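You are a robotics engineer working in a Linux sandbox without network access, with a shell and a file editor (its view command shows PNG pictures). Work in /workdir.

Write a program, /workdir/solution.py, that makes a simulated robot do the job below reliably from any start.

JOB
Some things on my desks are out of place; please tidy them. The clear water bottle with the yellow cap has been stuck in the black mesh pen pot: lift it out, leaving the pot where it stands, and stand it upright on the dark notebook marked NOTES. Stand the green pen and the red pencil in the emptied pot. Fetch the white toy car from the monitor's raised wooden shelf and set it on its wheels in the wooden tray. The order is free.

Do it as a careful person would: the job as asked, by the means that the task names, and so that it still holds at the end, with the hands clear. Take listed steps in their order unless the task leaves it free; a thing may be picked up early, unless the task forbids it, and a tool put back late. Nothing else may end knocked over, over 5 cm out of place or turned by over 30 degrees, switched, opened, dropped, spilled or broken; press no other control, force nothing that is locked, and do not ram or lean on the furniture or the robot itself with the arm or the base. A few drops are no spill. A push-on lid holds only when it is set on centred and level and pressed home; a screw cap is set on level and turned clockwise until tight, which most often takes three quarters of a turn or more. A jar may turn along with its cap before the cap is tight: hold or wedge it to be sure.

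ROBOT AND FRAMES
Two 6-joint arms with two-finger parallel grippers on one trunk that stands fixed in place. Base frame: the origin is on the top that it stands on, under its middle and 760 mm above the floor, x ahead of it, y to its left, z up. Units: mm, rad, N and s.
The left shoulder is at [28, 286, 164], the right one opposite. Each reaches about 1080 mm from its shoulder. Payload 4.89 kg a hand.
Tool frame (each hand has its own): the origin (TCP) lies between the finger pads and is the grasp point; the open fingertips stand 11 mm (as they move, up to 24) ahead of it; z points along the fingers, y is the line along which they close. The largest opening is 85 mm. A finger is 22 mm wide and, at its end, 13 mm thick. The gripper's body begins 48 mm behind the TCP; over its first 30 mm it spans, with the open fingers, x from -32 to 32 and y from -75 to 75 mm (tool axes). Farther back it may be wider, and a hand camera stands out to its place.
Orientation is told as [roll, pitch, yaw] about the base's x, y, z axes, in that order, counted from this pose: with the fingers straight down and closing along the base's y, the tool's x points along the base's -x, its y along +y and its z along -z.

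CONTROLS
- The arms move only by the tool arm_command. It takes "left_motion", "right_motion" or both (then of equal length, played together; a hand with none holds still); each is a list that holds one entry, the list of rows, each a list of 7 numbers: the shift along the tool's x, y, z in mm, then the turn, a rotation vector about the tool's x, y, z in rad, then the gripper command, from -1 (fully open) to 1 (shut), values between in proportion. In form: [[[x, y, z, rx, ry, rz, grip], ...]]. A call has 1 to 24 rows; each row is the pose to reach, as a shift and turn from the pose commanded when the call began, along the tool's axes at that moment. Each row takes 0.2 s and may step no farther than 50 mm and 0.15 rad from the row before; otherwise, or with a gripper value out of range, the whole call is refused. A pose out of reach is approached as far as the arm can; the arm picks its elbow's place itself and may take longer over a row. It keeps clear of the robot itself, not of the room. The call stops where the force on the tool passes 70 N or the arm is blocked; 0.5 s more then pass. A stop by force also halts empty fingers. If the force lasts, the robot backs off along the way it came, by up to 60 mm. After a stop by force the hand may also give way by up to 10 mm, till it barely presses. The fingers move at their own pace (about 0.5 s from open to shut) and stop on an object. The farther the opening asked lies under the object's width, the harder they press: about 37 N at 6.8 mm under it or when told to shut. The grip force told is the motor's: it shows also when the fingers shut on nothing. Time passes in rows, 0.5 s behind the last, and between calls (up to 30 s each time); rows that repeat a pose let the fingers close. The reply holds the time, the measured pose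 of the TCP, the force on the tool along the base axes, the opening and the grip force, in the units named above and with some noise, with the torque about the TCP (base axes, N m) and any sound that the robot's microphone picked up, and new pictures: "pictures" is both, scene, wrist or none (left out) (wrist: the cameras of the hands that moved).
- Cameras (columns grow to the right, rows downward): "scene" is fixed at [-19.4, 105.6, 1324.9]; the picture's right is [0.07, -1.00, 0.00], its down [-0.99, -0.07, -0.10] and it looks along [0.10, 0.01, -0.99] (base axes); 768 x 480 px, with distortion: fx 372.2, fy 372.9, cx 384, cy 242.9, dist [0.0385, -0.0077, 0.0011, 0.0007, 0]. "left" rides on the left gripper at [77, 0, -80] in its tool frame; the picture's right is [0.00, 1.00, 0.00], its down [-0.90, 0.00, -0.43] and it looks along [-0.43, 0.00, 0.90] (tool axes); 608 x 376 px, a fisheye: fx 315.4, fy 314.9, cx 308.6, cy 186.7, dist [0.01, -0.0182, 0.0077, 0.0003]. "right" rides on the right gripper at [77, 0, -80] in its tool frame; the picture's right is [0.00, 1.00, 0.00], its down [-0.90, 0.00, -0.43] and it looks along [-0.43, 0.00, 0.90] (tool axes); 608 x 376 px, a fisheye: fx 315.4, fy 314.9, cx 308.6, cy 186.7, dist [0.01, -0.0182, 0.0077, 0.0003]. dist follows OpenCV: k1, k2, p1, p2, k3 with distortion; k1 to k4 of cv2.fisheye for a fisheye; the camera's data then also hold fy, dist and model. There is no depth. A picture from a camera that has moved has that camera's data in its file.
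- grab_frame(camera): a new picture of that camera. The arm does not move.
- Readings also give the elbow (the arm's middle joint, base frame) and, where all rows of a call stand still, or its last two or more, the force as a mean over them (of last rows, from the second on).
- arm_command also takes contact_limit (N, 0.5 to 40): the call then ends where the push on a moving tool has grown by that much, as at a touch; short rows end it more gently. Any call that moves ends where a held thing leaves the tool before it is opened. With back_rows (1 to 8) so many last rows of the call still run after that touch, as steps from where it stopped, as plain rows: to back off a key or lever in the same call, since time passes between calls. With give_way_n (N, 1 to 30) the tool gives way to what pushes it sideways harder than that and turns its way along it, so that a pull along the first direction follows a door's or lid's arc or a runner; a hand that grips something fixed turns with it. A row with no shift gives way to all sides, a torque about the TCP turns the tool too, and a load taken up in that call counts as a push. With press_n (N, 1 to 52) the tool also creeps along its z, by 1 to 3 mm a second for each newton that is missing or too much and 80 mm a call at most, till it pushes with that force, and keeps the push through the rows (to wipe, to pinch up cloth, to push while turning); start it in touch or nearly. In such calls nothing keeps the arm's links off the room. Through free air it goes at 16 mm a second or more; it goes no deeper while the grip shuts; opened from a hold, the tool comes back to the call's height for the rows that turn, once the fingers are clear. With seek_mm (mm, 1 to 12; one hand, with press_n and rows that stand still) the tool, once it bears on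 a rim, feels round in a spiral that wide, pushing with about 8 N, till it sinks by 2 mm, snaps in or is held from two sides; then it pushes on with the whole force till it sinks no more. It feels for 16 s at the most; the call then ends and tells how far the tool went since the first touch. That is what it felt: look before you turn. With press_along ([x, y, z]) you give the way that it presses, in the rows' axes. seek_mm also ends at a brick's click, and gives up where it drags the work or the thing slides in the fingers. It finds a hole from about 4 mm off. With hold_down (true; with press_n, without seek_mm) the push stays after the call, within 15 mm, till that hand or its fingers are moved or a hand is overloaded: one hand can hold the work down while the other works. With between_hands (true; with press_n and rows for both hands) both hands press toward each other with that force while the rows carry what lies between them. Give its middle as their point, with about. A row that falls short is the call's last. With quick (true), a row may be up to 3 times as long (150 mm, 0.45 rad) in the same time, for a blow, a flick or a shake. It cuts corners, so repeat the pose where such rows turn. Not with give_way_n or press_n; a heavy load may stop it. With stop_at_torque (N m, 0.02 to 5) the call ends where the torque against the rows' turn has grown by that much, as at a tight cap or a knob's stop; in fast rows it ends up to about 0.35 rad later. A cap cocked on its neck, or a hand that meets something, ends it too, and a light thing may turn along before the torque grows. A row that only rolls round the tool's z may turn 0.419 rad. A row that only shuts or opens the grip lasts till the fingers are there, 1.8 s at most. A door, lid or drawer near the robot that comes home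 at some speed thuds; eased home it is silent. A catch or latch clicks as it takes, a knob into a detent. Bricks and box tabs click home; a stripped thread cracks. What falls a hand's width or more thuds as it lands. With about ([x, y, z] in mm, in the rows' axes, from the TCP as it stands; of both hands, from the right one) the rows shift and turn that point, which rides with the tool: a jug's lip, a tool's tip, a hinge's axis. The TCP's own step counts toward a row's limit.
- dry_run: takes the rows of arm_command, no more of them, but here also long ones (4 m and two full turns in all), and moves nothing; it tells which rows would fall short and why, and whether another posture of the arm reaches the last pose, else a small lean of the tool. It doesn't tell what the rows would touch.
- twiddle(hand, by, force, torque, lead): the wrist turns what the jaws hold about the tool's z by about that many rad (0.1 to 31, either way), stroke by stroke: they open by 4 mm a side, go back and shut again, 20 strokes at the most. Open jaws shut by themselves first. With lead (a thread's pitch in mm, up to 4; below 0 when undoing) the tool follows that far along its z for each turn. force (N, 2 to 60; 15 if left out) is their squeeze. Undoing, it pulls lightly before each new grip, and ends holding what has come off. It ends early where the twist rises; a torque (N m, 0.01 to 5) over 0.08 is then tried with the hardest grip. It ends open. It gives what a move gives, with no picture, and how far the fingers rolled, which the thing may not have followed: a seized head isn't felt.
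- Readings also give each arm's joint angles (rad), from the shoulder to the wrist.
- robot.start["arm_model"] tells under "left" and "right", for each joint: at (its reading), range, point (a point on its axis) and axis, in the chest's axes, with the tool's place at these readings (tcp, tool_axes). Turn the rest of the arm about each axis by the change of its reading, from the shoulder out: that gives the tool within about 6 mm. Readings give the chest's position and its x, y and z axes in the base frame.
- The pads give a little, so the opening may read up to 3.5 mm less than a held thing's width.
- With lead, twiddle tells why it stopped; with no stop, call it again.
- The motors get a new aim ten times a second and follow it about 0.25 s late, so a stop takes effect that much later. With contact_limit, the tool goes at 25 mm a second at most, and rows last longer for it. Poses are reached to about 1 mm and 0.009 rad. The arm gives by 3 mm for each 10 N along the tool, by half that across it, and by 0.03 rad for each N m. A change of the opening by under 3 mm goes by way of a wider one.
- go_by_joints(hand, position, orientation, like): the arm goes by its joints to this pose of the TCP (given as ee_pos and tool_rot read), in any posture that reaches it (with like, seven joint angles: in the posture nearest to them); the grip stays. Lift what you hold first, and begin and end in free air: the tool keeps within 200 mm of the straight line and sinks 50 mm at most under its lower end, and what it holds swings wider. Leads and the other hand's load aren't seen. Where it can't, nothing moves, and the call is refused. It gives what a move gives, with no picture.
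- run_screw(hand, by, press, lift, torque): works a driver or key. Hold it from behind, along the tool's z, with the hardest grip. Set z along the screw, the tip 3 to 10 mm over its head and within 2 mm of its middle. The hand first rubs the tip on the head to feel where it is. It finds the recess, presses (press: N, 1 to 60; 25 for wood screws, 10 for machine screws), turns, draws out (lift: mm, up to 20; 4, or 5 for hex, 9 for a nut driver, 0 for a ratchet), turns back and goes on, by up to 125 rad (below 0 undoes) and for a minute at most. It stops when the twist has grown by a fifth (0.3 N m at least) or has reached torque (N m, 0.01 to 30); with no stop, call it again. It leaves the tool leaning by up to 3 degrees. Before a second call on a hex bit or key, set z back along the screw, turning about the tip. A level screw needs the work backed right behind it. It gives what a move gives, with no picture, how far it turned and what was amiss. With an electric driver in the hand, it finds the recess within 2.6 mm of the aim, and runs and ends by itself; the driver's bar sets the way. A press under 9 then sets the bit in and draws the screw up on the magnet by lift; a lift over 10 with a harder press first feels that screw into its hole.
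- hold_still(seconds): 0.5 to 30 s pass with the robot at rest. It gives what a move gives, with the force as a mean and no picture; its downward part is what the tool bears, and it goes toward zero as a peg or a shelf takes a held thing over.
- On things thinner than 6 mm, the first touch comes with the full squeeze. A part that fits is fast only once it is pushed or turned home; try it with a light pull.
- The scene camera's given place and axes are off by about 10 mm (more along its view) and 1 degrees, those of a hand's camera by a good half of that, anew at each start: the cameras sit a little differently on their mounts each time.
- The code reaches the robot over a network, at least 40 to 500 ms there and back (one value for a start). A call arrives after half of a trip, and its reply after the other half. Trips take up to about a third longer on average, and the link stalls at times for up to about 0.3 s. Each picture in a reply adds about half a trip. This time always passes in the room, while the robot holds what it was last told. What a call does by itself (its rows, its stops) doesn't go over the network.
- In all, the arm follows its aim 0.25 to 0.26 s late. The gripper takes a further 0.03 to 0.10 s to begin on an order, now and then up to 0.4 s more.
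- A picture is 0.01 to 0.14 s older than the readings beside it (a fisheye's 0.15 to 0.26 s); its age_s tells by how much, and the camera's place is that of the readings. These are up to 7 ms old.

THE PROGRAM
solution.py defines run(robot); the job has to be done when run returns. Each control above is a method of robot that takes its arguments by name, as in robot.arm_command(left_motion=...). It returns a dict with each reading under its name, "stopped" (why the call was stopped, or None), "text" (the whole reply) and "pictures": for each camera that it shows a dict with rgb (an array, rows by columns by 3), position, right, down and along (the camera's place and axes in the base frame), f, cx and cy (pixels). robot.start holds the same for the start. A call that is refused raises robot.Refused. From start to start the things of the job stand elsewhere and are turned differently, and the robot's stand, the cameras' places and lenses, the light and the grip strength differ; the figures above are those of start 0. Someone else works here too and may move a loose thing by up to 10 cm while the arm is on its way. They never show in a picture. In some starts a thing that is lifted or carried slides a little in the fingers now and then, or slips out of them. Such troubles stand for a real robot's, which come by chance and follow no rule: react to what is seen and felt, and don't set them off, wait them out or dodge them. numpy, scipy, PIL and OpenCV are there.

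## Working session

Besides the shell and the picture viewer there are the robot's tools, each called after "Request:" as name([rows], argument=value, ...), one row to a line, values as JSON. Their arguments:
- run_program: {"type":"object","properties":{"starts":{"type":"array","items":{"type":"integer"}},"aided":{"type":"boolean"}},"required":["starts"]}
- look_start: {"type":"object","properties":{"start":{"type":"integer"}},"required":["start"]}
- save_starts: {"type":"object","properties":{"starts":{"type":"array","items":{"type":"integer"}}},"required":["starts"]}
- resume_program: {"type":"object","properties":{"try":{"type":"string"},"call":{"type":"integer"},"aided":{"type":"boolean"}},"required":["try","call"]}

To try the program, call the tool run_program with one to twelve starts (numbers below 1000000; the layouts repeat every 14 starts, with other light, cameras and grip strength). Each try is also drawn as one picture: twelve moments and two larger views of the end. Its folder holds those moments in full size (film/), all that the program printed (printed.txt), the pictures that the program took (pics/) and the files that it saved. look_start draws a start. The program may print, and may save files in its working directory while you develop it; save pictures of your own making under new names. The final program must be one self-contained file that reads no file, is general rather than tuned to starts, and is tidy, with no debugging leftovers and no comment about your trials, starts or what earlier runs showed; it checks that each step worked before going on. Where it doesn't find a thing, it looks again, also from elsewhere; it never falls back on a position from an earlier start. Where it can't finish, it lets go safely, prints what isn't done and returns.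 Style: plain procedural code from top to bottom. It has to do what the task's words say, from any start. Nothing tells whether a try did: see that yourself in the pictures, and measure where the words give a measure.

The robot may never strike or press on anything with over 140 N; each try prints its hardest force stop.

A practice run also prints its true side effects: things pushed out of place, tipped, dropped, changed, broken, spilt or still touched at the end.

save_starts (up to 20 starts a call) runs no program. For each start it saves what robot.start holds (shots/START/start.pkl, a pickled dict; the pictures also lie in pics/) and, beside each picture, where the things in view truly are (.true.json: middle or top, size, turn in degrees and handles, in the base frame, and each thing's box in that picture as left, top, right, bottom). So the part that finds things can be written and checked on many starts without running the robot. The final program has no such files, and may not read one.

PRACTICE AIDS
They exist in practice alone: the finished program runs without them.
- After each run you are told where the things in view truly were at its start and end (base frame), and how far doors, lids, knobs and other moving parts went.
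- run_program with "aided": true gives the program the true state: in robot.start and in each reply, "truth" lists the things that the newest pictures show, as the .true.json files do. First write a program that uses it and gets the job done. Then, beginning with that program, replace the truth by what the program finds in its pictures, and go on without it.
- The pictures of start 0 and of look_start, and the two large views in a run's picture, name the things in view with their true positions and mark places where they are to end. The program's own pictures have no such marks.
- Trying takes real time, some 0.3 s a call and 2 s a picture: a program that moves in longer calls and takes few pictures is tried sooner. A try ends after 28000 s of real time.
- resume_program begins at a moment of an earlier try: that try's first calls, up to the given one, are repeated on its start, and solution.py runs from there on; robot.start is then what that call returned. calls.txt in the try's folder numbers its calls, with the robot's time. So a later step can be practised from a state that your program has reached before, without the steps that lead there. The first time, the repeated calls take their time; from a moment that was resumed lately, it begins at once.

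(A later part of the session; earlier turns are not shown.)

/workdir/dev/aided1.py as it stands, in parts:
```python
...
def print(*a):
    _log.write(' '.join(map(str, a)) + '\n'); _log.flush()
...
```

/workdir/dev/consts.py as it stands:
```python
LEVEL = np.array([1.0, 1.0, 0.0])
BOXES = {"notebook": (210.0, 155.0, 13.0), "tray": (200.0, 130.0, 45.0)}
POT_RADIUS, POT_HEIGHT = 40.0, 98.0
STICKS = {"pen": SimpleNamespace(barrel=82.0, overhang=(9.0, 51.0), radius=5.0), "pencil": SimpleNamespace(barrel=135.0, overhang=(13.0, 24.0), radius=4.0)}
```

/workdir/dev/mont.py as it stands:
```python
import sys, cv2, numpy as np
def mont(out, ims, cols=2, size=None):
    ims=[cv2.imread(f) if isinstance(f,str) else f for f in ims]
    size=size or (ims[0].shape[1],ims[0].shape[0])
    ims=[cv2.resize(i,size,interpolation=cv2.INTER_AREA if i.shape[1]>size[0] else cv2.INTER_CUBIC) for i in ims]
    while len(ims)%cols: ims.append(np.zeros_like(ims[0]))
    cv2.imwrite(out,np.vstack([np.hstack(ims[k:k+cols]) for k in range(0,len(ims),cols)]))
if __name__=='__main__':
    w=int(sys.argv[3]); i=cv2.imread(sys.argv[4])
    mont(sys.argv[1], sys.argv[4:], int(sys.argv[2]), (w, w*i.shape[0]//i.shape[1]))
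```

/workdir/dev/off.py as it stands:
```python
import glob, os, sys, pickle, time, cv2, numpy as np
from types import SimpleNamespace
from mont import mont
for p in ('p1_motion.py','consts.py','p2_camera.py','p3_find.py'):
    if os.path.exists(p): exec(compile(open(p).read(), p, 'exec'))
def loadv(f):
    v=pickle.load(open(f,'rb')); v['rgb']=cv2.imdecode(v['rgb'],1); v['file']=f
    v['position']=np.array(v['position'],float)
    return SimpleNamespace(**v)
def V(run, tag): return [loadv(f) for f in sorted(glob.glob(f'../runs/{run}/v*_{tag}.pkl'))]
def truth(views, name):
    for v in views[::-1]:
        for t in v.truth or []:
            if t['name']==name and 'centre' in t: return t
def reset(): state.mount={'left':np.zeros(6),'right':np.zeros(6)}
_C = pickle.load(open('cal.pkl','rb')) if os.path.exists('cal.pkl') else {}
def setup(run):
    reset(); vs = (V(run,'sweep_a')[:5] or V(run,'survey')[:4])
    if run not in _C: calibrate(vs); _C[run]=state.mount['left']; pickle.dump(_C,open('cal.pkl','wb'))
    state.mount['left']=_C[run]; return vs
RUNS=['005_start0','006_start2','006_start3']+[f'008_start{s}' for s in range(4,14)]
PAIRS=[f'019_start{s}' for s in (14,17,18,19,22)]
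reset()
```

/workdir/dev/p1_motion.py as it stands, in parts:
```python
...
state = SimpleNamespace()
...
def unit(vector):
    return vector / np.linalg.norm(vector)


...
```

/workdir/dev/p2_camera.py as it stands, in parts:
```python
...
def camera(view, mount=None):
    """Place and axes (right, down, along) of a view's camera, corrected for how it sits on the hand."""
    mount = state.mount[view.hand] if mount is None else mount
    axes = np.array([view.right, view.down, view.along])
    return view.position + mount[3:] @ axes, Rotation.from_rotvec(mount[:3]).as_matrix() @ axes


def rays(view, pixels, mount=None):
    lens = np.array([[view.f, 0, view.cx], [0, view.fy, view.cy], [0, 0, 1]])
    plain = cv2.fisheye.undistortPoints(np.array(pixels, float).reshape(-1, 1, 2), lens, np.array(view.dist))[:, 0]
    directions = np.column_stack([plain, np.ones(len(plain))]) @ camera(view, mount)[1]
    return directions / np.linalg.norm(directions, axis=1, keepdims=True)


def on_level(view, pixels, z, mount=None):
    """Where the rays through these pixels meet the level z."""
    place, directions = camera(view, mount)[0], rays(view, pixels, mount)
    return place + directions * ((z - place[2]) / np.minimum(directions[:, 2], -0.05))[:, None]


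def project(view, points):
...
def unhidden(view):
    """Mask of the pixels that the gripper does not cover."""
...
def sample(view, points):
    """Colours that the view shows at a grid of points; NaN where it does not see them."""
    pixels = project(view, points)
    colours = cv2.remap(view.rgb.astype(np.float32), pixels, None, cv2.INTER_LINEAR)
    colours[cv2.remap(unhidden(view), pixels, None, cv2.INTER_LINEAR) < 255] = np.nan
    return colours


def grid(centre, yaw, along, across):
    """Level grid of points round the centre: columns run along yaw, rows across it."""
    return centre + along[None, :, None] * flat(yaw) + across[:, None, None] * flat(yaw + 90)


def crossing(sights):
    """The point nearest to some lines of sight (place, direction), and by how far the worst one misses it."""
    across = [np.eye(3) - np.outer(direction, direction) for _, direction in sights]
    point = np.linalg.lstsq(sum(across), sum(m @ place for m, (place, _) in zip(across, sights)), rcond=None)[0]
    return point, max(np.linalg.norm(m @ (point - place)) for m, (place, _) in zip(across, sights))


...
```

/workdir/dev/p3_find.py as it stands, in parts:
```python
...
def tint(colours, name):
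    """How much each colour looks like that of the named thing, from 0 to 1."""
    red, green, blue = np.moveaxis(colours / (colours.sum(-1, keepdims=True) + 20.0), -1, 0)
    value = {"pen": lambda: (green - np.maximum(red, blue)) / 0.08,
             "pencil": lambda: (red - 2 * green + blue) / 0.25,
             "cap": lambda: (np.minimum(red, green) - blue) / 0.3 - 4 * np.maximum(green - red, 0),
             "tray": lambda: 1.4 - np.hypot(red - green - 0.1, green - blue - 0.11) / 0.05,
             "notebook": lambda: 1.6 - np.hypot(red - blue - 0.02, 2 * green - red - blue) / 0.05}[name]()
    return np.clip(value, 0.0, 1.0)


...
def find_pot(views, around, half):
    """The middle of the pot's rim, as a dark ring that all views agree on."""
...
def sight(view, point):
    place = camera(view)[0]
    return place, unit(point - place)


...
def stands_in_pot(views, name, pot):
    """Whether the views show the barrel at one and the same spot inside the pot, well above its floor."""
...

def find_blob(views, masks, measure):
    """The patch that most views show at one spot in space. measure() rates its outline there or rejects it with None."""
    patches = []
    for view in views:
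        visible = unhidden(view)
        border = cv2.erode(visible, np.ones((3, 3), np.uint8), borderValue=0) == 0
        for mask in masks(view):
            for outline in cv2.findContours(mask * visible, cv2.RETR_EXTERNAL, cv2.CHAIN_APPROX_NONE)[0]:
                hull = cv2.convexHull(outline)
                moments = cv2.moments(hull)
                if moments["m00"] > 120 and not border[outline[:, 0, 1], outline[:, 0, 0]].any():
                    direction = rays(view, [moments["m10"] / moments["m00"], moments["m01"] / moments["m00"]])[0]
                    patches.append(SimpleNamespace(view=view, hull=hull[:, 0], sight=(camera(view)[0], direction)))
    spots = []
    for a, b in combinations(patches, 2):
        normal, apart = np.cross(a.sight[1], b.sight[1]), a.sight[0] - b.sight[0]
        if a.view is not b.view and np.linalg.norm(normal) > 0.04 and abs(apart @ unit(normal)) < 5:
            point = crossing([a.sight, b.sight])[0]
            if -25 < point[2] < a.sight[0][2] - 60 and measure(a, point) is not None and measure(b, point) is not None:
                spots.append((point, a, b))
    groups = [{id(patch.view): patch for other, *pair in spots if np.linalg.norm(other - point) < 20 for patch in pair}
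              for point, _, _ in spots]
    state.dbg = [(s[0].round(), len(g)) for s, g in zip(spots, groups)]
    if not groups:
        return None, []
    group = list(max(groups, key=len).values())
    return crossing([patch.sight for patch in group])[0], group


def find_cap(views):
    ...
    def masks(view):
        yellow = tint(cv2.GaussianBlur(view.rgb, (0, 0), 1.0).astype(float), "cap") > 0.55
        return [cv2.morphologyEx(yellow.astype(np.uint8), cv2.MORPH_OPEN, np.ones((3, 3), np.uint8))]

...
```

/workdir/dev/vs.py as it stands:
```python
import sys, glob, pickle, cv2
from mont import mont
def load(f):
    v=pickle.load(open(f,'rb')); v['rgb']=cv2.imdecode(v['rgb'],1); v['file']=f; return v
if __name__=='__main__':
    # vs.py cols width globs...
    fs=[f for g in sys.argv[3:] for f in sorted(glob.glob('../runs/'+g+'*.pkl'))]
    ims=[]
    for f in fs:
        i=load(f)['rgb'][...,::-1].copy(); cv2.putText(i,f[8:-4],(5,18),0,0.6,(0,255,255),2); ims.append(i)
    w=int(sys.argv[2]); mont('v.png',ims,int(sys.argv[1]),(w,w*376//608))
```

View /workdir/dev/v.png

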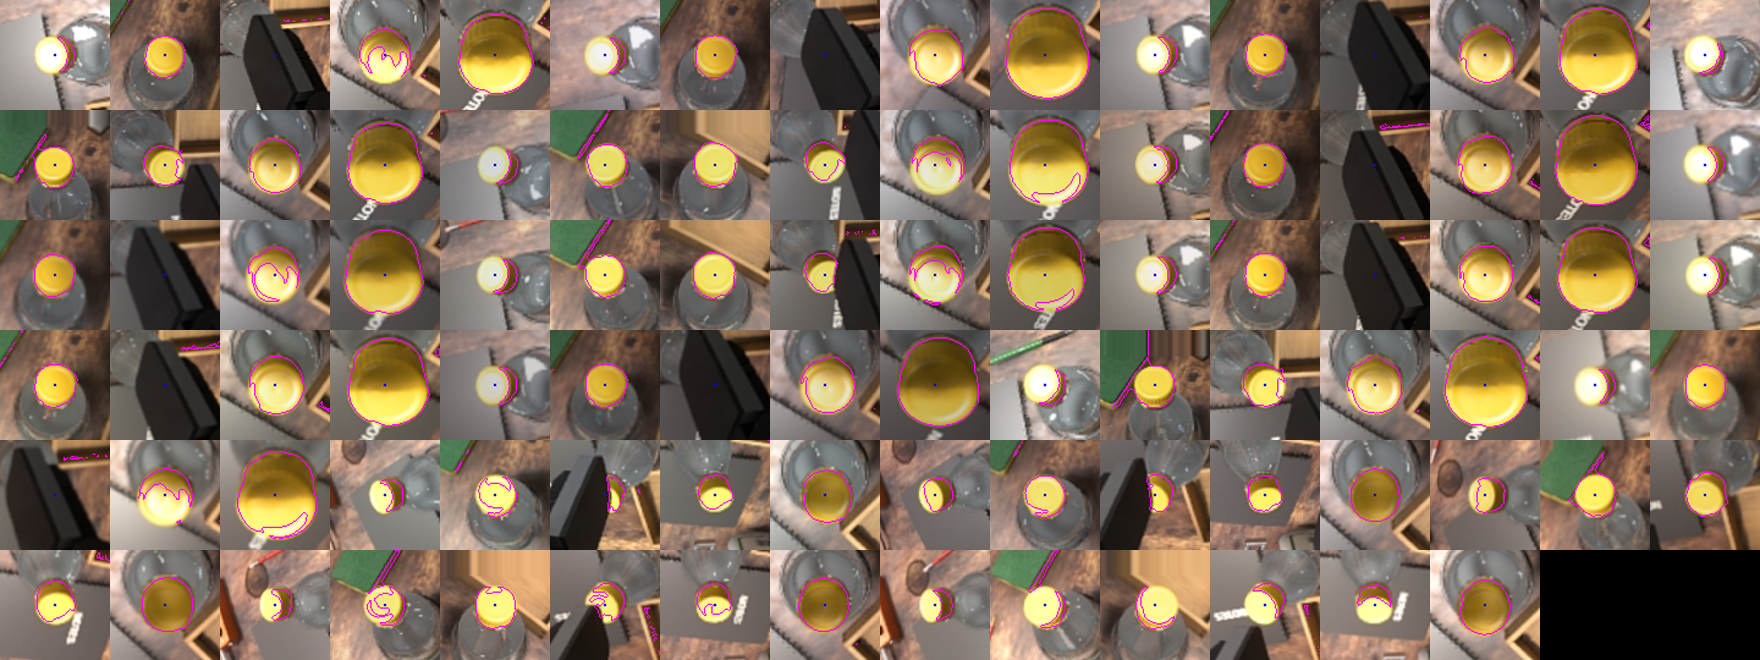

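```bash
cd /workdir/dev; python3 - <<'E'
s=open('p3_find.py').read()
s=s.replace('''"cap": lambda: (np.minimum(red, green) - blue) / 0.3 - 4 * np.maximum(green - red, 0),''','''"cap": lambda: (green - blue - np.abs(red - green)) / 0.13,''')
open('p3_find.py','w').write(s)
E
cat > t_cap.py <<'E'
from off import *
ims=[]
for run in RUNS+PAIRS:
    vs=setup(run)
    t=truth(vs,'lid'); c=np.array(t['centre'],float)+[0,0,.5]
    out=[]
    for v in vs+V(run,'cap')[:1]+V(run,'cap2')[:1]+V(run,'lid_a'):
        p=project(v,c[None])[0]
        if not(20<p[0]<588 and 20<p[1]<356): continue
        x,y=p.astype(int)
        m=(tint(cv2.GaussianBlur(v.rgb,(0,0),1).astype(float),'cap')>0.5).astype(np.uint8)
        m=cv2.morphologyEx(m,cv2.MORPH_OPEN,np.ones((3,3),np.uint8))
        rgb=v.rgb.copy()
        for o in cv2.findContours(m,0,1)[0]:
            h=cv2.convexHull(o)
            cv2.drawContours(rgb,[o],-1,(255,0,255),1)
            if cv2.pointPolygonTest(h,(float(p[0]),float(p[1])),False)>0:
                M=cv2.moments(h); d=rays(v,[M['m10']/M['m00'],M['m01']/M['m00']])[0]; pl=camera(v)[0]
                r=np.linalg.norm(rays(v,h[:,0])-d,axis=1)*np.linalg.norm(c-pl)
                miss=(pl+d*((c-pl)@d))-c
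                out.append(f"[{r.min():.1f} {r.max():.1f} {miss.round(1)}]")
        crop=cv2.getRectSubPix(rgb,(90,90),(float(p[0]),float(p[1])))
        ims.append(crop[...,::-1])
    print(run,' '.join(out))
mont('v.png',ims,16,(110,110))
E
python3 t_cap.py
```

```text
005_start0 [14.6 17.3 [-0.4  1.6 -0.6]] [16.1 17.5 [ 0.1 -1.8 -0.4]] [15.7 17.0 [ 0.3 -0.7  0.2]] [15.8 18.1 [-0.   0.1 -0.1]]
006_start2 [14.1 17.0 [ 0.5  2.1 -0.9]] [15.2 17.2 [ 0.8 -1.2 -0.3]] [15.3 16.7 [ 0.9 -0.5  0.2]] [15.2 17.4 [ 0.4  0.8 -0.2]]
006_start3 [15.1 17.2 [-0.   1.7 -0.8]] [15.9 17.4 [0.5 0.1 0. ]] [15.5 17.0 [1.  0.6 0. ]] [15.3 18.0 [ 0.3  1.6 -0.6]]
008_start4 [15.3 16.1 [ 0.1 -0.7  0.1]] [25.0 43.2 [-15.6  -5.3   2.3]] [15.9 18.3 [-0.9 -0.8 -0. ]] [15.6 16.9 [ 0.2 -0.7  0.2]] [15.2 17.9 [-0.5  0.4 -0.3]]
008_start5 [14.3 17.7 [ 1.9  3.8 -2.1]] [15.7 17.7 [ 1.3  0.3 -0.2]] [16.0 17.8 [ 0.2 -0.4 -0. ]] [15.4 18.3 [-0.1  1.5 -0.7]] [15.6 17.0 [1.5 0.3 0.1]] [15.6 17.8 [ 0.8  1.4 -0.5]]
008_start6 [14.8 17.2 [-0.6  1.1 -0.5]] [15.7 17.3 [-0.4 -0.5 -0.1]] [15.4 17.5 [-0.1 -0.1  0. ]] [15.3 18.0 [-0.4  1.3 -0.8]]
008_start7 [15.6 17.2 [-1.  -0.2  0.2]] [15.7 17.5 [-0.4 -0.9 -0.2]] [15.4 16.9 [-0.5 -1.   0.2]] [15.4 18.1 [-0.8  0.3 -0.4]]
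008_start8 [14.5 17.4 [ 0.9  2.2 -1.2]] [20.4 37.1 [-6.3  7.9  3.7]] [16.0 17.6 [-0.8  0.2 -0.2]] [13.7 18.8 [-2.9  1.5 -1.6]] [15.6 17.4 [ 0.3  0.2 -0. ]] [15.3 18.0 [-0.4  1.7 -1.1]]
008_start9 [15.3 16.9 [-0.4  0.9 -0.4]] [15.6 17.5 [ 0.1 -0.2 -0.1]] [15.6 17.0 [ 0.1  0.7 -0.1]] [15.6 17.9 [-0.2  1.4 -0.7]]
008_start10 [15.7 17.8 [ 0.5  0.8 -0.4]] [16.1 17.7 [ 0.4 -0.9 -0.2]] [15.9 17.5 [0.6 0.  0.1]] [15.3 18.1 [ 0.5  1.2 -0.4]]
008_start11 [15.0 17.3 [ 0.6  2.1 -0.9]] [15.8 17.6 [ 0.8 -0.4 -0.2]] [15.4 16.9 [1.4 0.7 0. ]] [15.0 17.7 [ 0.7  1.6 -0.5]]
008_start12 [15.7 17.6 [ 0.1 -0.2  0. ]] [24.9 42.4 [-14.6  -7.3   1.4]] [16.0 18.6 [-0.9 -0.4 -0.2]] [15.7 16.7 [ 0.  -0.5  0.1]] [15.4 18.2 [-0.1  0.9 -0.4]]
008_start13 [13.9 17.6 [ 1.   1.2 -0.6]] [15.9 17.3 [ 0.5 -1.3 -0.3]] [15.5 17.5 [ 1.  -1.   0.3]] [15.3 18.1 [0.9 0.1 0.2]]
019_start14 [15.9 18.2 [ 1.   1.3 -1.2]] [16.2 17.6 [ 1.2 -0.5 -0.2]] [16.6 18.7 [ 0.   0.9 -0.7]] [15.1 16.7 [1.2 0.3 0.1]]
019_start17 [14.9 18.1 [ 0.1  0.5 -0.4]] [15.9 17.2 [ 0.2 -1.  -0.2]] [12.6 19.0 [-0.6  4.  -2.2]] [16.0 18.1 [-0.8  0.3 -0.5]] [15.2 16.4 [ 0.1 -0.1  0. ]]
019_start18 [14.6 17.3 [ 0.9  1.2 -1.1]] [23.3 37.3 [-9.   3.3  4.2]] [16.0 18.4 [-0.3  0.7 -0.3]] [15.4 18.4 [ 0.   1.4 -0.8]] [15.0 16.2 [ 0.8  1.3 -0.1]]
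019_start19 [15.3 17.5 [-0.2  1.  -0.8]] [17.4 43.1 [-1.2 10.9  2.6]] [15.9 17.7 [-1.2 -1.6 -0.6]] [15.2 18.3 [-2.1  1.2 -1.4]] [15.4 18.2 [-1.3  1.  -1. ]] [14.8 16.2 [-0.5 -0.4 -0. ]]
019_start22 [13.6 17.2 [ 0.8  0.5 -0.7]] [17.4 45.2 [-1.1 11.1  2.4]] [16.0 17.9 [-0.6 -2.2 -0.5]] [15.8 17.7 [-1.   0.2 -0.5]] [15.2 17.8 [-0.7  0.2 -0.4]] [14.6 16.6 [ 0.8 -0.8  0.2]]
```

View /workdir/dev/v.png

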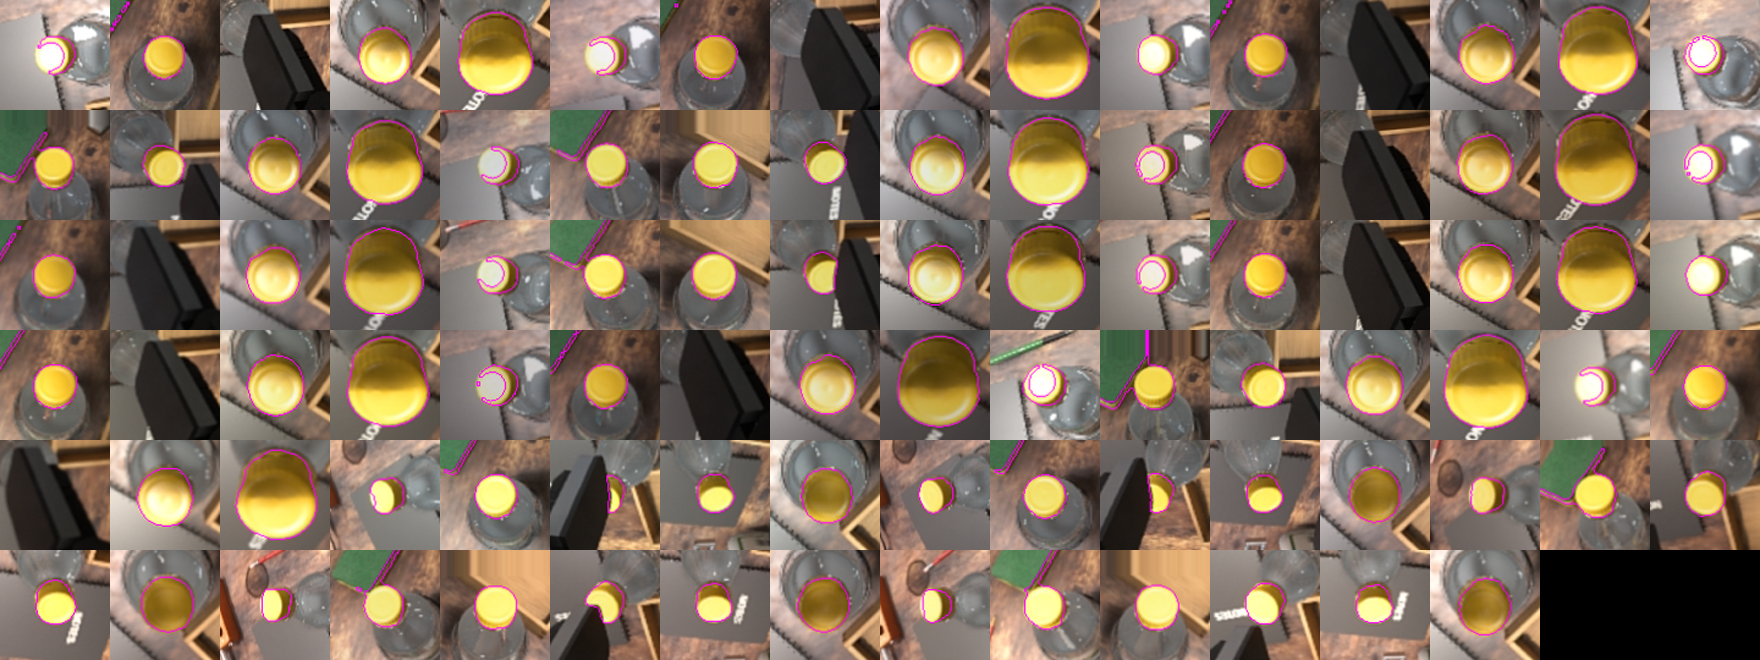

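```bash
cd /workdir/dev; python3 - <<'E'
s=open('p3_find.py').read()
s=s.replace('''(green - blue - np.abs(red - green)) / 0.13,''','''(green - blue - np.maximum(red - green, 4 * (green - red))) / 0.13,''')
s=s.replace('"cap") > 0.55','"cap") > 0.5')
open('p3_find.py','w').write(s)
E
grep -h -n "TROUBLE\|moved\|retry" ../runs/008_start6/log.txt ../runs/008_start11/log.txt ../runs/005_start0/log.txt | cut -c1-220; grep -h "bottle" ../runs/008_start6/log.txt | cut -c1-200
python3 vs.py 4 456 '008_start5/v*pen_low' '008_start5/v*pen_lift' '008_start5/v*pen_over' '008_start5/v*pen_in' '008_start11/v*pencil_low' '008_start11/v*pencil_lift' '008_start11/v*pencil_over' '008_start11/v*pencil_in' '008_start5/v*_held*' '008_start5/v*placed2'
```

```text
8:   moved placed 56.8 water bottle [441.0, -161.0, 138.0] -> [442.0, -164.0, 120.0] 0.0 0
9:   moved placed 56.8 lid [441.0, -161.0, 242.0] -> [442.0, -164.0, 223.0] 0.0 0
15:79.8 TROUBLE the left arm did not get where it should (stopped in row 1 (left hand): the held thing left the tool; the commanded pose is now the measured one) ([256.3, -11.5, 56.0], 0.0, [0.3, -0.4, 0.0], 28.3, 'stopp
34:   moved pen_placed 151.5 pen [407.0, -4.0, 86.0] -> [405.0, -1.0, 62.0] 152.0 58
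38:   moved pencil_at 169.3 pencil [78.0, -143.0, 4.0] -> [143.0, -90.0, 4.0] 137.0 108
39:   retry None
49:   moved pencil_placed 205.3 pen [400.0, -11.0, 64.0] -> [398.0, -13.0, 64.0] 153.0 60
50:   moved pencil_placed 205.3 pencil [394.0, -12.0, 104.0] -> [386.0, -14.0, 77.0] 86.0 57
55:251.3 TROUBLE do_car the left arm did not get where it should (stopped in row 6 (left hand): the held thing left the tool; the commanded pose is now the measured one) ([-41.7, 822.0, 188.2], 0.1, [-0.7, -0.7, 0.0], 29
56:   moved trouble 251.3 toy coupe [-53.0, 947.0, 174.0] -> [-19.0, 619.0, 12.0] 42.0 1
8:   moved placed 50.5 water bottle [442.0, -160.0, 138.0] -> [442.0, -160.0, 120.0] -1.0 0
9:   moved placed 50.5 lid [441.0, -160.0, 241.0] -> [442.0, -160.0, 223.0] -1.0 0
12:   moved pen_at 64.3 pencil [152.0, -84.0, 4.0] -> [117.0, -43.0, 4.0] 144.0 0
14:   moved pen_lift 67.6 pen [260.0, -50.0, 5.0] -> [268.0, -47.0, 4.0] 97.0 54
21:87.4 TROUBLE the left arm did not get where it should (stopped in row 12 (left hand): the held thing left the tool; the commanded pose is now the measured one) ([300.0, -61.3, 269.7], 0.0, [0.0, -0.5, 0.8], 27.3, 'sto
26:   moved pen_lost 87.4 pen [267.0, -48.0, 34.0] -> [266.0, -35.0, 5.0] 91.0 18
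37:   moved pen_placed 131.7 pen [408.0, -10.0, 86.0] -> [404.0, -4.0, 62.0] 120.0 57
48:   moved pencil_placed 165.2 pencil [421.0, 7.0, 102.0] -> [420.0, -9.0, 79.0] 135.0 67
54:206.9 TROUBLE do_car the left arm did not get where it should (stopped in row 8 (left hand): the held thing left the tool; the commanded pose is now the measured one) ([26.1, 815.6, 261.1], 0.2, [-0.6, 0.5, -0.6], 25.
55:   moved trouble 206.9 toy coupe [-42.0, 798.0, 178.0] -> [74.0, 807.0, 12.0] -22.0 0
38.4 bottle grasp ([400.6, 1.2, 224.7], 31.1, [-0.4, -0.9, 0.4], 35.6, None)
41.5 bottle lifted ([400.0, 0.2, 240.0], 31.1, [0.4, 0.3, -4.0], 35.3, None)
43.7 bottle up ([400.4, 0.2, 335.7], 31.1, [-0.1, 0.2, -4.7], 36.2, None)
     in hand bottle [  -0.4   -1.2 -114.7] 0
47.0 bottle over ([438.9, -160.3, 336.5], 31.1, [-0.6, 0.5, -5.2], 35.3, None)
     in hand bottle [   0.6   -1.4 -114.2] 0
52.9 bottle down ([441.2, -161.2, 234.0], 31.1, [-0.3, 0.0, -2.6], 35.4, "stopped in row 9 (left hand): the force on the tool changed by as much as was asked; the commanded pose now lies on the row's 
   moved placed 56.8 water bottle [441.0, -161.0, 138.0] -> [442.0, -164.0, 120.0] 0.0 0
{'water bottle': ([442.0, -164.0, 120.0], 0.0, 0), 'notebook': ([440.0, -160.0, 7.0], -88.0, 0), 'pen': ([398.0, -13.0, 64.0], 153.0, 60), 'pen pot': ([400.0, 0.0, 49.0], 0.0, 0), 'pencil': ([386.0, -grep: ../runs/005_start0/log.txt: No such file or directory
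```

View /workdir/dev/v.png

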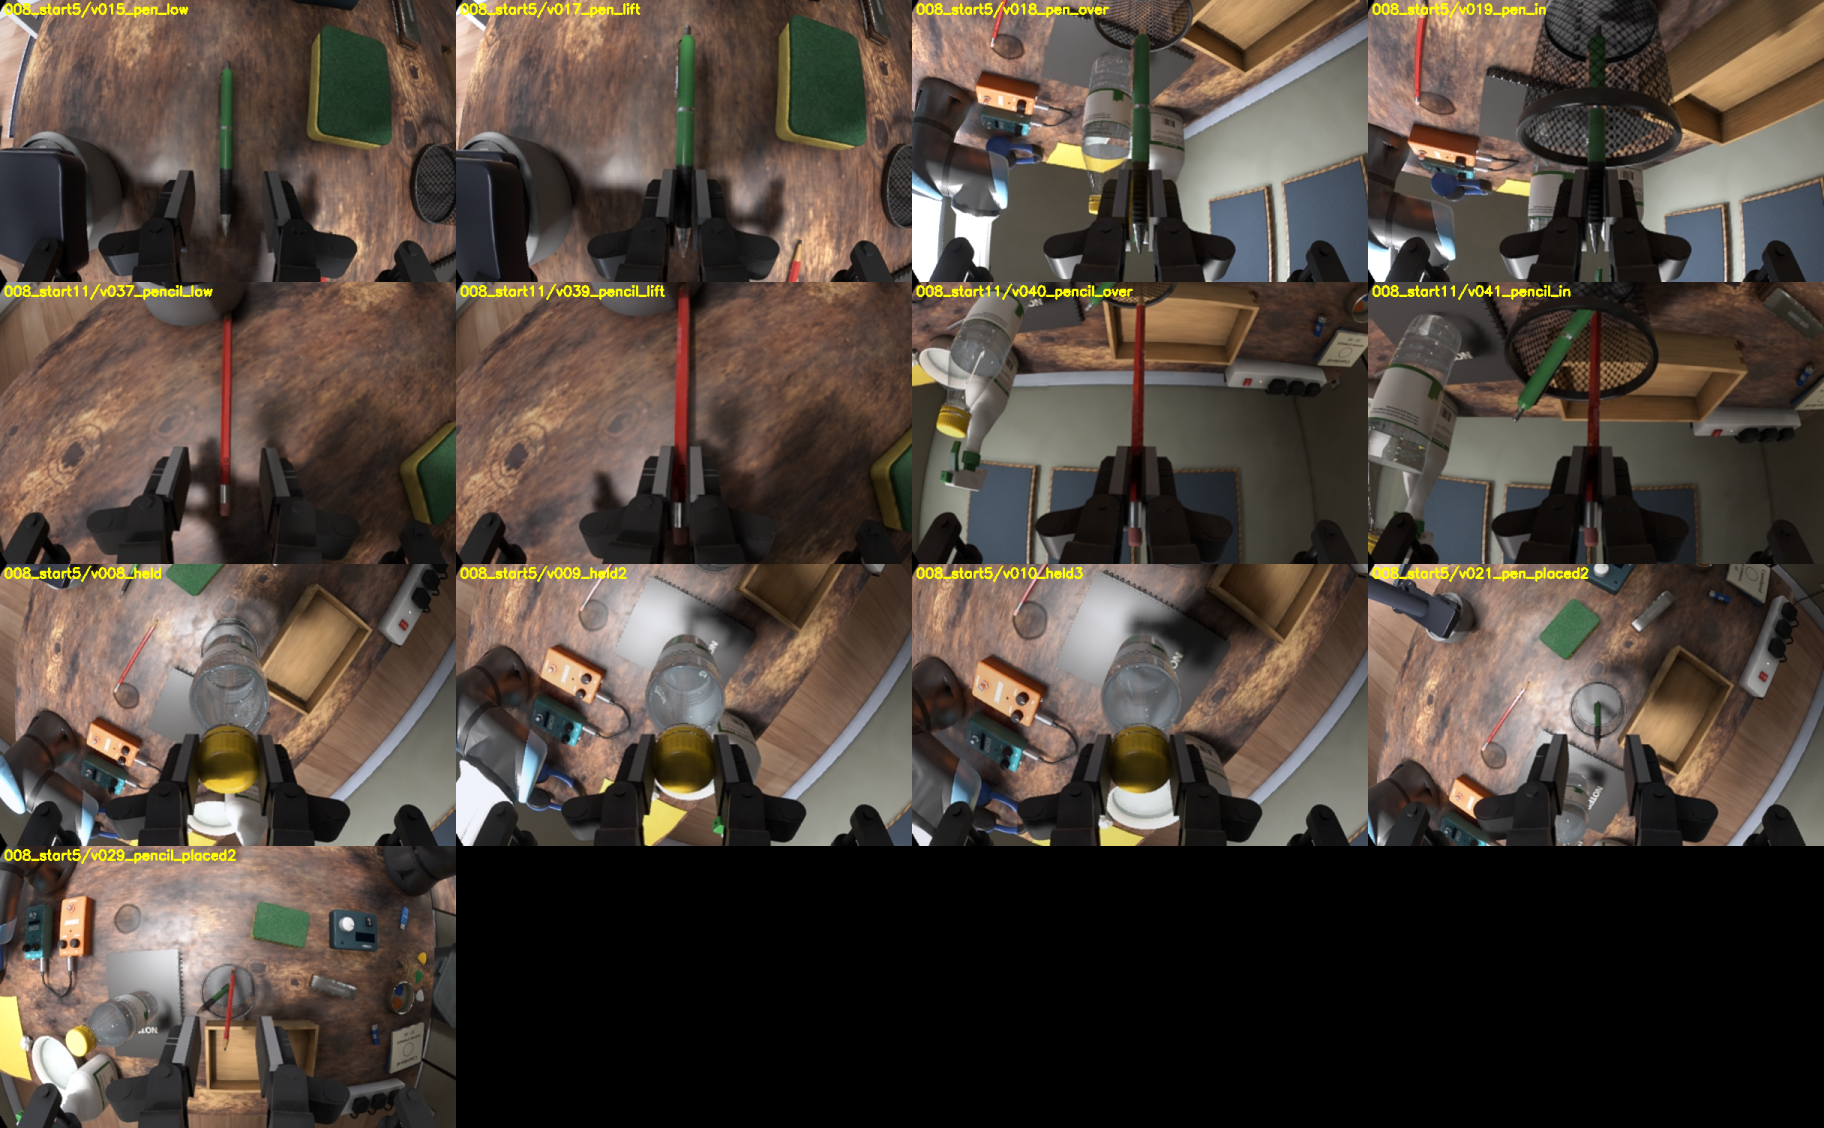

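```bash
cd /workdir/dev; cat > t_car.py <<'E'
from off import *
ims=[]
fs=sorted(glob.glob('../runs/0*/v*_trouble2.pkl')+glob.glob('../runs/0*/v*_car_placed.pkl')+glob.glob('../runs/01[0-8]*/v*.pkl'))
seen={}
for f in fs:
    v=loadv(f)
    if v.hand!='left': continue
    t=truth([v],'toy coupe')
    if not t: continue
    run=f.split('/')[2]; st=run.split('_')[1]
    r=[x for x in RUNS if x.endswith('_'+st)][0]; setup(r)
    c=np.array(t['centre'],float)
    if np.linalg.norm(c-v.tool[0])<45: continue
    key=(st,tuple((c//10)),t['tilt']//10)
    seen[key]=seen.get(key,0)+1
    if seen[key]>2: continue
    im=np.nan_to_num(sample(v,grid(c,t['yaw'],np.arange(-50,50,.5),np.arange(-30,30,.5)))).astype(np.uint8)[...,::-1].copy()
    d=c-camera(v)[0]
    cv2.putText(im,f"{st[5:]} t{t['tilt']} d{np.linalg.norm(d):.0f} e{np.degrees(np.arccos(-unit(d)[2])):.0f}",(2,12),0,0.42,(0,255,255),1)
    ims.append(im)
print(len(ims))
mont('v.png',ims,8,(200,120))
E
python3 t_car.py
```

```text
16
```

View /workdir/dev/v.png

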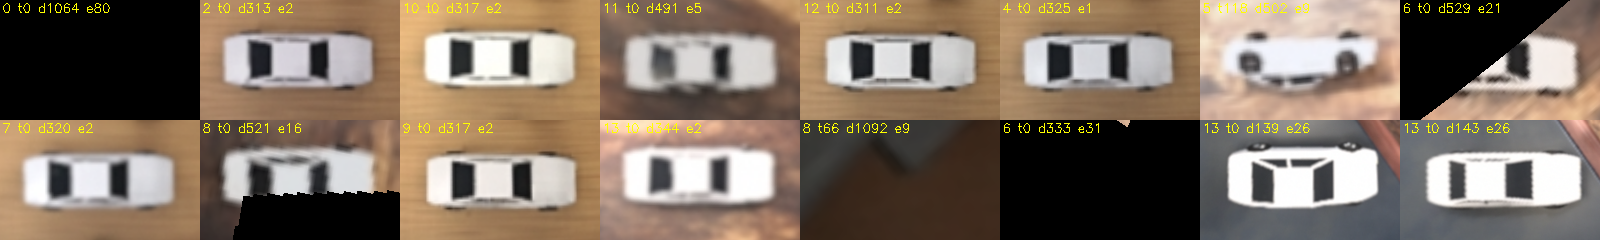

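```bash
cd /workdir/dev; python3 - <<'E'
s=open('p3_find.py').read()
i=s.index('def find_blob')
s=s[:i]+'''def patches_in(view, name):
    """Outlines and lines of sight of the patches that have the colour of the cap or of the car."""
    colours, visible = cv2.GaussianBlur(view.rgb, (0, 0), 0.8).astype(float), unhidden(view)
    if name == "cap":
        masks = [cv2.morphologyEx(np.uint8(tint(colours, name) > 0.5), cv2.MORPH_OPEN, np.ones((3, 3), np.uint8))]
    else:
        white = colours.min(-1) * (colours.min(-1) > 0.78 * colours.max(-1))
        masks = [cv2.morphologyEx(np.uint8(white > limit), cv2.MORPH_CLOSE, np.ones((5, 5), np.uint8))
                 for limit in (235, 210, 180, 150, 125, 100)]
    border = cv2.erode(visible, np.ones((3, 3), np.uint8), borderValue=0) == 0
    patches = []
    for mask in masks:
        for outline in cv2.findContours(mask * visible, cv2.RETR_EXTERNAL, cv2.CHAIN_APPROX_NONE)[0]:
            hull = cv2.convexHull(outline)
            moments = cv2.moments(hull)
            if moments["m00"] > 120 and not border[outline[:, 0, 1], outline[:, 0, 0]].any():
                direction = rays(view, [moments["m10"] / moments["m00"], moments["m01"] / moments["m00"]])[0]
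                patches.append(SimpleNamespace(view=view, hull=hull[:, 0], sight=(camera(view)[0], direction)))
    return patches


def cap_from(patch, z):
    """The bottle's cap, if the patch has its size and shape when it lies on this level."""
    place, direction = patch.sight
    distance = (z - place[2]) / direction[2]
    radii = np.linalg.norm(rays(patch.view, patch.hull) - direction, axis=1) * distance
    if z > 22 and radii.min() > 13 and 15 < radii.max() < 19.5:
        return SimpleNamespace(middle=place + distance * direction)
    return None


def car_from(patch, z):
    """The car, if the patch has its size and its two dark windows or wheels when it lies on this level."""
    corners = on_level(patch.view, patch.hull, z)[:, :2].astype(np.float32)
    middle, size, yaw = cv2.minAreaRect(corners)
    (length, width), yaw = (size, yaw) if size[0] > size[1] else (size[::-1], yaw + 90)
    if not (67 < length < 83 and 18 < width < 38 and cv2.contourArea(corners) > 0.78 * length * width):
        return None
    middle, across = np.array([*middle, z]), np.arange(-20.0, 21.0)
    light = np.nan_to_num(sample(patch.view, grid(middle, yaw, np.arange(-33.0, 34.0), across))).min(-1)
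    body = light[np.abs(across) < width / 2 - 1]
    white = np.percentile(body, 75)
    spots = cv2.morphologyEx(np.uint8(body < 0.6 * white), cv2.MORPH_OPEN, np.ones((3, 3), np.uint8))
    left, _, long, wide, area = cv2.connectedComponentsWithStats(spots)[2][1:].T
    centres = (left + long / 2)[area > 12]
    state.dbg = round(length), round(width), round(spots.mean(), 2), round(np.median(body) / white, 2), round(np.median(light[[0, -1]]) / white, 2), wide[area > 12], centres
    if len(centres) < 2 or np.ptp(centres) < 20 or spots.mean() > 0.4 or np.median(light[[0, -1]]) > 0.9 * white:
        return None
    return SimpleNamespace(middle=middle, yaw=yaw, upright=np.sum(wide >= 14) >= 2 or wide.max() >= 17)


def find_patch(views, name):
    """The cap or the car, where most views agree that it is."""
    measure = cap_from if name == "cap" else car_from
    spots = []
    for a, b in combinations([patch for view in views for patch in patches_in(view, name)], 2):
        normal, apart = np.cross(a.sight[1], b.sight[1]), a.sight[0] - b.sight[0]
        if a.view is not b.view and np.linalg.norm(normal) > 0.1 and abs(apart @ unit(normal)) < 5:
            point = crossing([a.sight, b.sight])[0]
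            if -15 < point[2] < a.sight[0][2] - 60 and measure(a, point[2]) and measure(b, point[2]):
                spots.append((point, a, b))
    groups = [{id(patch.view): patch for other, *pair in spots if np.linalg.norm(other - point) < 20 for patch in pair}
              for point, _, _ in spots]
    if not groups:
        return None
    group = sorted(max(groups, key=len).values(), key=lambda patch: patch.sight[1][2])
    z = crossing([patch.sight for patch in group])[0][2]
    return next((found for found in (measure(patch, z) for patch in group) if found), None)


def refind_patch(view, name, near):
    """The cap or the car in one view, on the level of the point near which it was."""
    measure = cap_from if name == "cap" else car_from
    found = [thing for thing in (measure(patch, near[2]) for patch in patches_in(view, name)) if thing]
    return min(found, key=lambda thing: np.linalg.norm(thing.middle - near), default=None)
'''
open('p3_find.py','w').write(s)
E
cat > t_car.py <<'E'
from off import *
def err(f,t):
    if f is None: return 'None'
    e=(f.middle-t['centre']).round(1)
    return f"{e}"+(f" {(f.yaw-t['yaw']+90)%180-90:.0f} {'U' if f.upright else 'T'}" if hasattr(f,'yaw') else '')
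for run in RUNS+PAIRS:
    vs=setup(run); t0=time.time()
    if run in PAIRS: vs=vs+V(run,'sweep_b')[:5]
    lid=truth(vs,'lid'); cap=find_patch(vs,'cap')
    near=V(run,'cap2')[:1]+V(run,'lid_a')
    fp=find_patch(vs,'car')
    sh=V(run,'shelf')[:2] or V(run,'sweep_a')[5:7]
    t=truth(sh,'toy coupe')
    out=[run[4:],'cap',err(cap,lid),err(refind_patch(near[0],'cap',cap.middle),lid) if cap else '', 'FP' if fp else '']
    if t:
        more=V(run,'car_far')[:1]+V(run,'car_near')[:2]+V(run,'car_far_a')+V(run,'car_near_a')
        c2=find_patch(sh+more,'car')
        out+=['car',err(find_patch(sh,'car'),t),'|',err(c2,t),'|',err(refind_patch(more[-1],'car',c2.middle),t) if c2 else '']
    print(*out, f'{time.time()-t0:.1f}s')
E
python3 t_car.py
```

```text
start0 cap [-0.  -0.7 -4.6] [ 1.8 -2.4 -4.6]  car [-0.2  5.6 -7.2] 1 U | [ 0.6 -1.4 -2.7] -0 U | [ 0.5 -1.1 -2.7] -0 U 3.4s
start2 cap [ 0.5  0.  -5. ] [ 2.2 -1.7 -5. ]  car [ 1.   4.  -6.2] -1 U | [ 0.9 -0.4 -3.8] -0 U | [ 1.  -0.5 -3.8] -0 U 3.2s
start3 cap [ 0.4  0.8 -2.1] [ 1.   0.7 -2.1]  car [ 1.6  7.3 -6.1] 1 U | [ 0.7 -1.  -0.7] -0 U | [ 0.7 -1.3 -0.7] -1 U 3.1s
start4 cap None   car None | [ 0.3 -2.2 -0.8] 0 U | [ 0.5 -1.9 -0.8] 0 U 2.2s
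start5 cap [ 1.6  0.4 -5.4] [ 2.3 -1.4 -5.4]  car [-1.6 10.7 -8.5] -1 U | [ 1.3  0.5 -0.4] 0 U | [ 1.   0.1 -0.4] 1 U 3.1s
start6 cap [-0.6  0.1 -2.2] [ 0.3  0.3 -2.2]  car [-0.3  5.7 -5.4] 2 U | [-0.2 -0.5 -2.1] 0 U | [-0.4 -0.5 -2.1] 1 U 3.0s
start7 cap [-0.4 -0.8 -0.4] [-0.6  0.  -0.4]  car [-0.9  2.4 -4.7] -1 U | [-0.2 -1.1 -2.3] 0 U | [ 0.1 -1.  -2.3] 1 U 3.7s
start8 cap [ 0.1  0.7 -4. ] [ 0.7 -0.3 -4. ]  car [-0.3  8.1 -8. ] 0 U | [-0.2 -0.3 -3. ] 0 U | [-0.3  0.2 -3. ] 0 U 2.9s
start9 cap [-0.1  0.3 -1.3] [ 0.1  1.  -1.3]  car [ 0.2  4.9 -5.6] 2 U | [ 0.5  0.6 -3.3] 1 U | [ 0.5  0.6 -3.3] 1 U 3.2s
start10 cap [ 0.3 -0.3 -2.3] [ 1.3  0.1 -2.3]  car [ 1.2  5.2 -4.8] -2 U | [ 0.7 -1.3 -1.1] -1 U | [ 0.9 -1.3 -1.1] -0 U 3.4s
start11 cap [ 0.5  0.5 -3.6] [ 1.7  0.  -3.6]  car [ 0.9  7.2 -7. ] 1 U | [ 0.9 -0.4 -2.6] -0 U | [ 0.9 -0.4 -2.6] -0 U 2.7s
start12 cap None   car None | [-0.1 -1.3 -1.1] 1 U | [-0.2 -1.4 -1.1] -1 U 2.1s
start13 cap [ 0.2 -0.4 -3.4] [ 2.  -1.9 -3.4]  car [ 0.1  3.8 -3.7] 1 U | [ 0.9 -2.5 -0.5] -1 U | [ 0.9 -2.1 -0.5] 0 U 3.1s
start14 cap [ 0.9 -0.1 -2. ] [ 1.6  0.  -2. ]  car [ 1.2  6.7 -4.9] -1 U | [ 1.2  0.4 -3.5] -1 U | [ 1.2  0.4 -3.5] -1 U 5.4s
start17 cap [-0.  -0.6 -1.9] [ 0.4 -0.5 -1.9]  car [-0.1  5.2 -5. ] -1 U | [ 0.3 -0.3 -1.1] 1 U | [ 0.3 -0.3 -1.1] 1 U 4.5s
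start18 cap [ 0.4  0.  -1.8] [ 1.2  1.  -1.8]  car [-0.5  4.8 -3.9] -2 U | [ 0.5  2.5 -3.4] 3 U | [ 0.5  2.5 -3.4] 3 U 4.4s
start19 cap [-0.5 -1.2 -2.5] [-0.1 -0.8 -2.5]  car [-1.1  0.2 -4.6] -2 U | [-0.6  1.6 -3.7] 0 U | [-0.6  1.6 -3.7] 0 U 4.6s
start22 cap [-0.  -1.8 -2.4] [ 1.2 -1.3 -2.4]  car [ 0.5  2.5 -2.9] -1 U | [ 0.2 -0.5 -2.8] -0 U | [ 0.2 -0.5 -2.8] -0 U 5.8s
```

```bash
cd /workdir/dev; cat > t_pot.py <<'E'
from off import *
for run in RUNS:
    vs=setup(run); t0=time.time()
    pv=V(run,'pot')
    if not pv: continue
    pot=np.array(truth(vs,'lid')['centre'],float)*LEVEL
    p=find_pot(pv,pot+[30,-20,0],130); s=state.dbg
    o=[run[4:], None if p is None else (p-pot)[:2].round(1), round(s,2)]
    for v in pv[:1]+V(run,'pen_placed2')+V(run,'pencil_placed2'):
        p=find_pot([v],pot+[30,-20,0],130); o+=[None if p is None else (p-pot)[:2].round(0), round(state.dbg,2)]
    find_pot(pv,pot+[-160,0,0],60); o+=['false',round(state.dbg,2)]
    e=V(run,'pencil_placed2')+V(run,'end')
    o+=[stands_in_pot(e,'pen',pot),state.dbg,stands_in_pot(e,'pencil',pot),state.dbg, stands_in_pot(pv,'pen',pot),state.dbg.max(),stands_in_pot(pv,'pencil',pot),state.dbg.max()]
    print(*o)
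E
python3 t_pot.py; python3 vs.py 4 456 '008_start5/v*_pot' '008_start5/v*_end' '008_start9/v*_pot' '008_start9/v*placed2'
```

```text
start0 [-1.5  1. ] 0.33 [ 0. -0.] 0.37 [ 0. -0.] 0.23 None 0.16 false 0.11 True [1. 1. 1. 1. 1. 1.] True [1. 1. 1. 1. 1. 1.] False 0.0 False 0.14
start2 [-1.5  1. ] 0.3 [ 0. -0.] 0.32 None 0.16 [2. 1.] 0.25 false 0.1 True [0.85 1.   1.   1.   1.   1.  ] True [1.   1.   1.   1.   0.96 1.  ] False 0.0 False 0.22
start3 [-1.5  2.5] 0.28 [0. 1.] 0.36 None 0.18 [0. 1.] 0.28 false 0.11 True [1. 1. 1. 1. 1. 1.] True [1. 1. 1. 1. 1. 1.] False 0.0 False 0.17
start4 [-1.5  1. ] 0.28 [ 0. -0.] 0.33 None 0.15 None 0.2 false 0.13 True [1.   1.   1.   1.   0.77 0.28] True [0.99 0.99 0.99 1.   1.   1.  ] False 0.0 False 0.16
start5 [0. 4.] 0.3 [0. 2.] 0.35 [2. 2.] 0.28 None 0.15 false 0.12 True [0.98 1.   0.98 0.99 0.98 0.77] True [1. 1. 1. 1. 1. 1.] False 0.0 False 0.14
start6 [-1.5  2.5] 0.34 [-2.  1.] 0.38 [0. 1.] 0.28 [0. 2.] 0.37 false 0.11 True [1.   1.   1.   1.   0.99 1.  ] True [1. 1. 1. 1. 1. 1.] False 0.0 False 0.17
start7 [-1.5  2.5] 0.25 [-2.  1.] 0.3 None 0.2 None 0.15 false 0.11 True [0.98 1.   1.   1.   1.   1.  ] True [0.98 0.99 1.   1.   1.   1.  ] False 0.0 False 0.15
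start8 [0. 4.] 0.28 [0. 1.] 0.39 [0. 1.] 0.24 [0. 2.] 0.32 false 0.11 True [1.   1.   1.   0.99 0.92 0.57] True [1. 1. 1. 1. 1. 1.] False 0.0 False 0.11
start9 [-1.5  4. ] 0.3 [-2.  1.] 0.35 [-2.  4.] 0.22 None 0.15 false 0.11 True [0.89 1.   1.   1.   0.98 0.66] True [1. 1. 1. 1. 1. 1.] False 0.0 False 0.13
start10 [0.  2.5] 0.28 [0. 1.] 0.34 [0. 1.] 0.2 None 0.15 false 0.11 True [0.48 0.89 1.   1.   1.   1.  ] True [1. 1. 1. 1. 1. 1.] False 0.0 False 0.08
start11 [0.  2.5] 0.3 [0. 1.] 0.33 [2. 1.] 0.3 None 0.19 false 0.11 True [1. 1. 1. 1. 1. 1.] True [0.95 1.   1.   1.   1.   1.  ] False 0.0 False 0.19
start12 [-1.5  2.5] 0.31 [-2.  1.] 0.38 [-2.  2.] 0.22 [-3.  1.] 0.24 false 0.13 True [1.   1.   1.   1.   0.8  0.24] True [1.   0.99 0.96 0.94 1.   1.  ] False 0.0 False 0.13
start13 [0.  2.5] 0.21 [0. 1.] 0.23 None 0.17 [ 2. -0.] 0.23 false 0.11 True [0.59 0.93 1.   1.   1.   1.  ] True [1.   1.   1.   0.98 0.97 0.97] False 0.0 False 0.1
```

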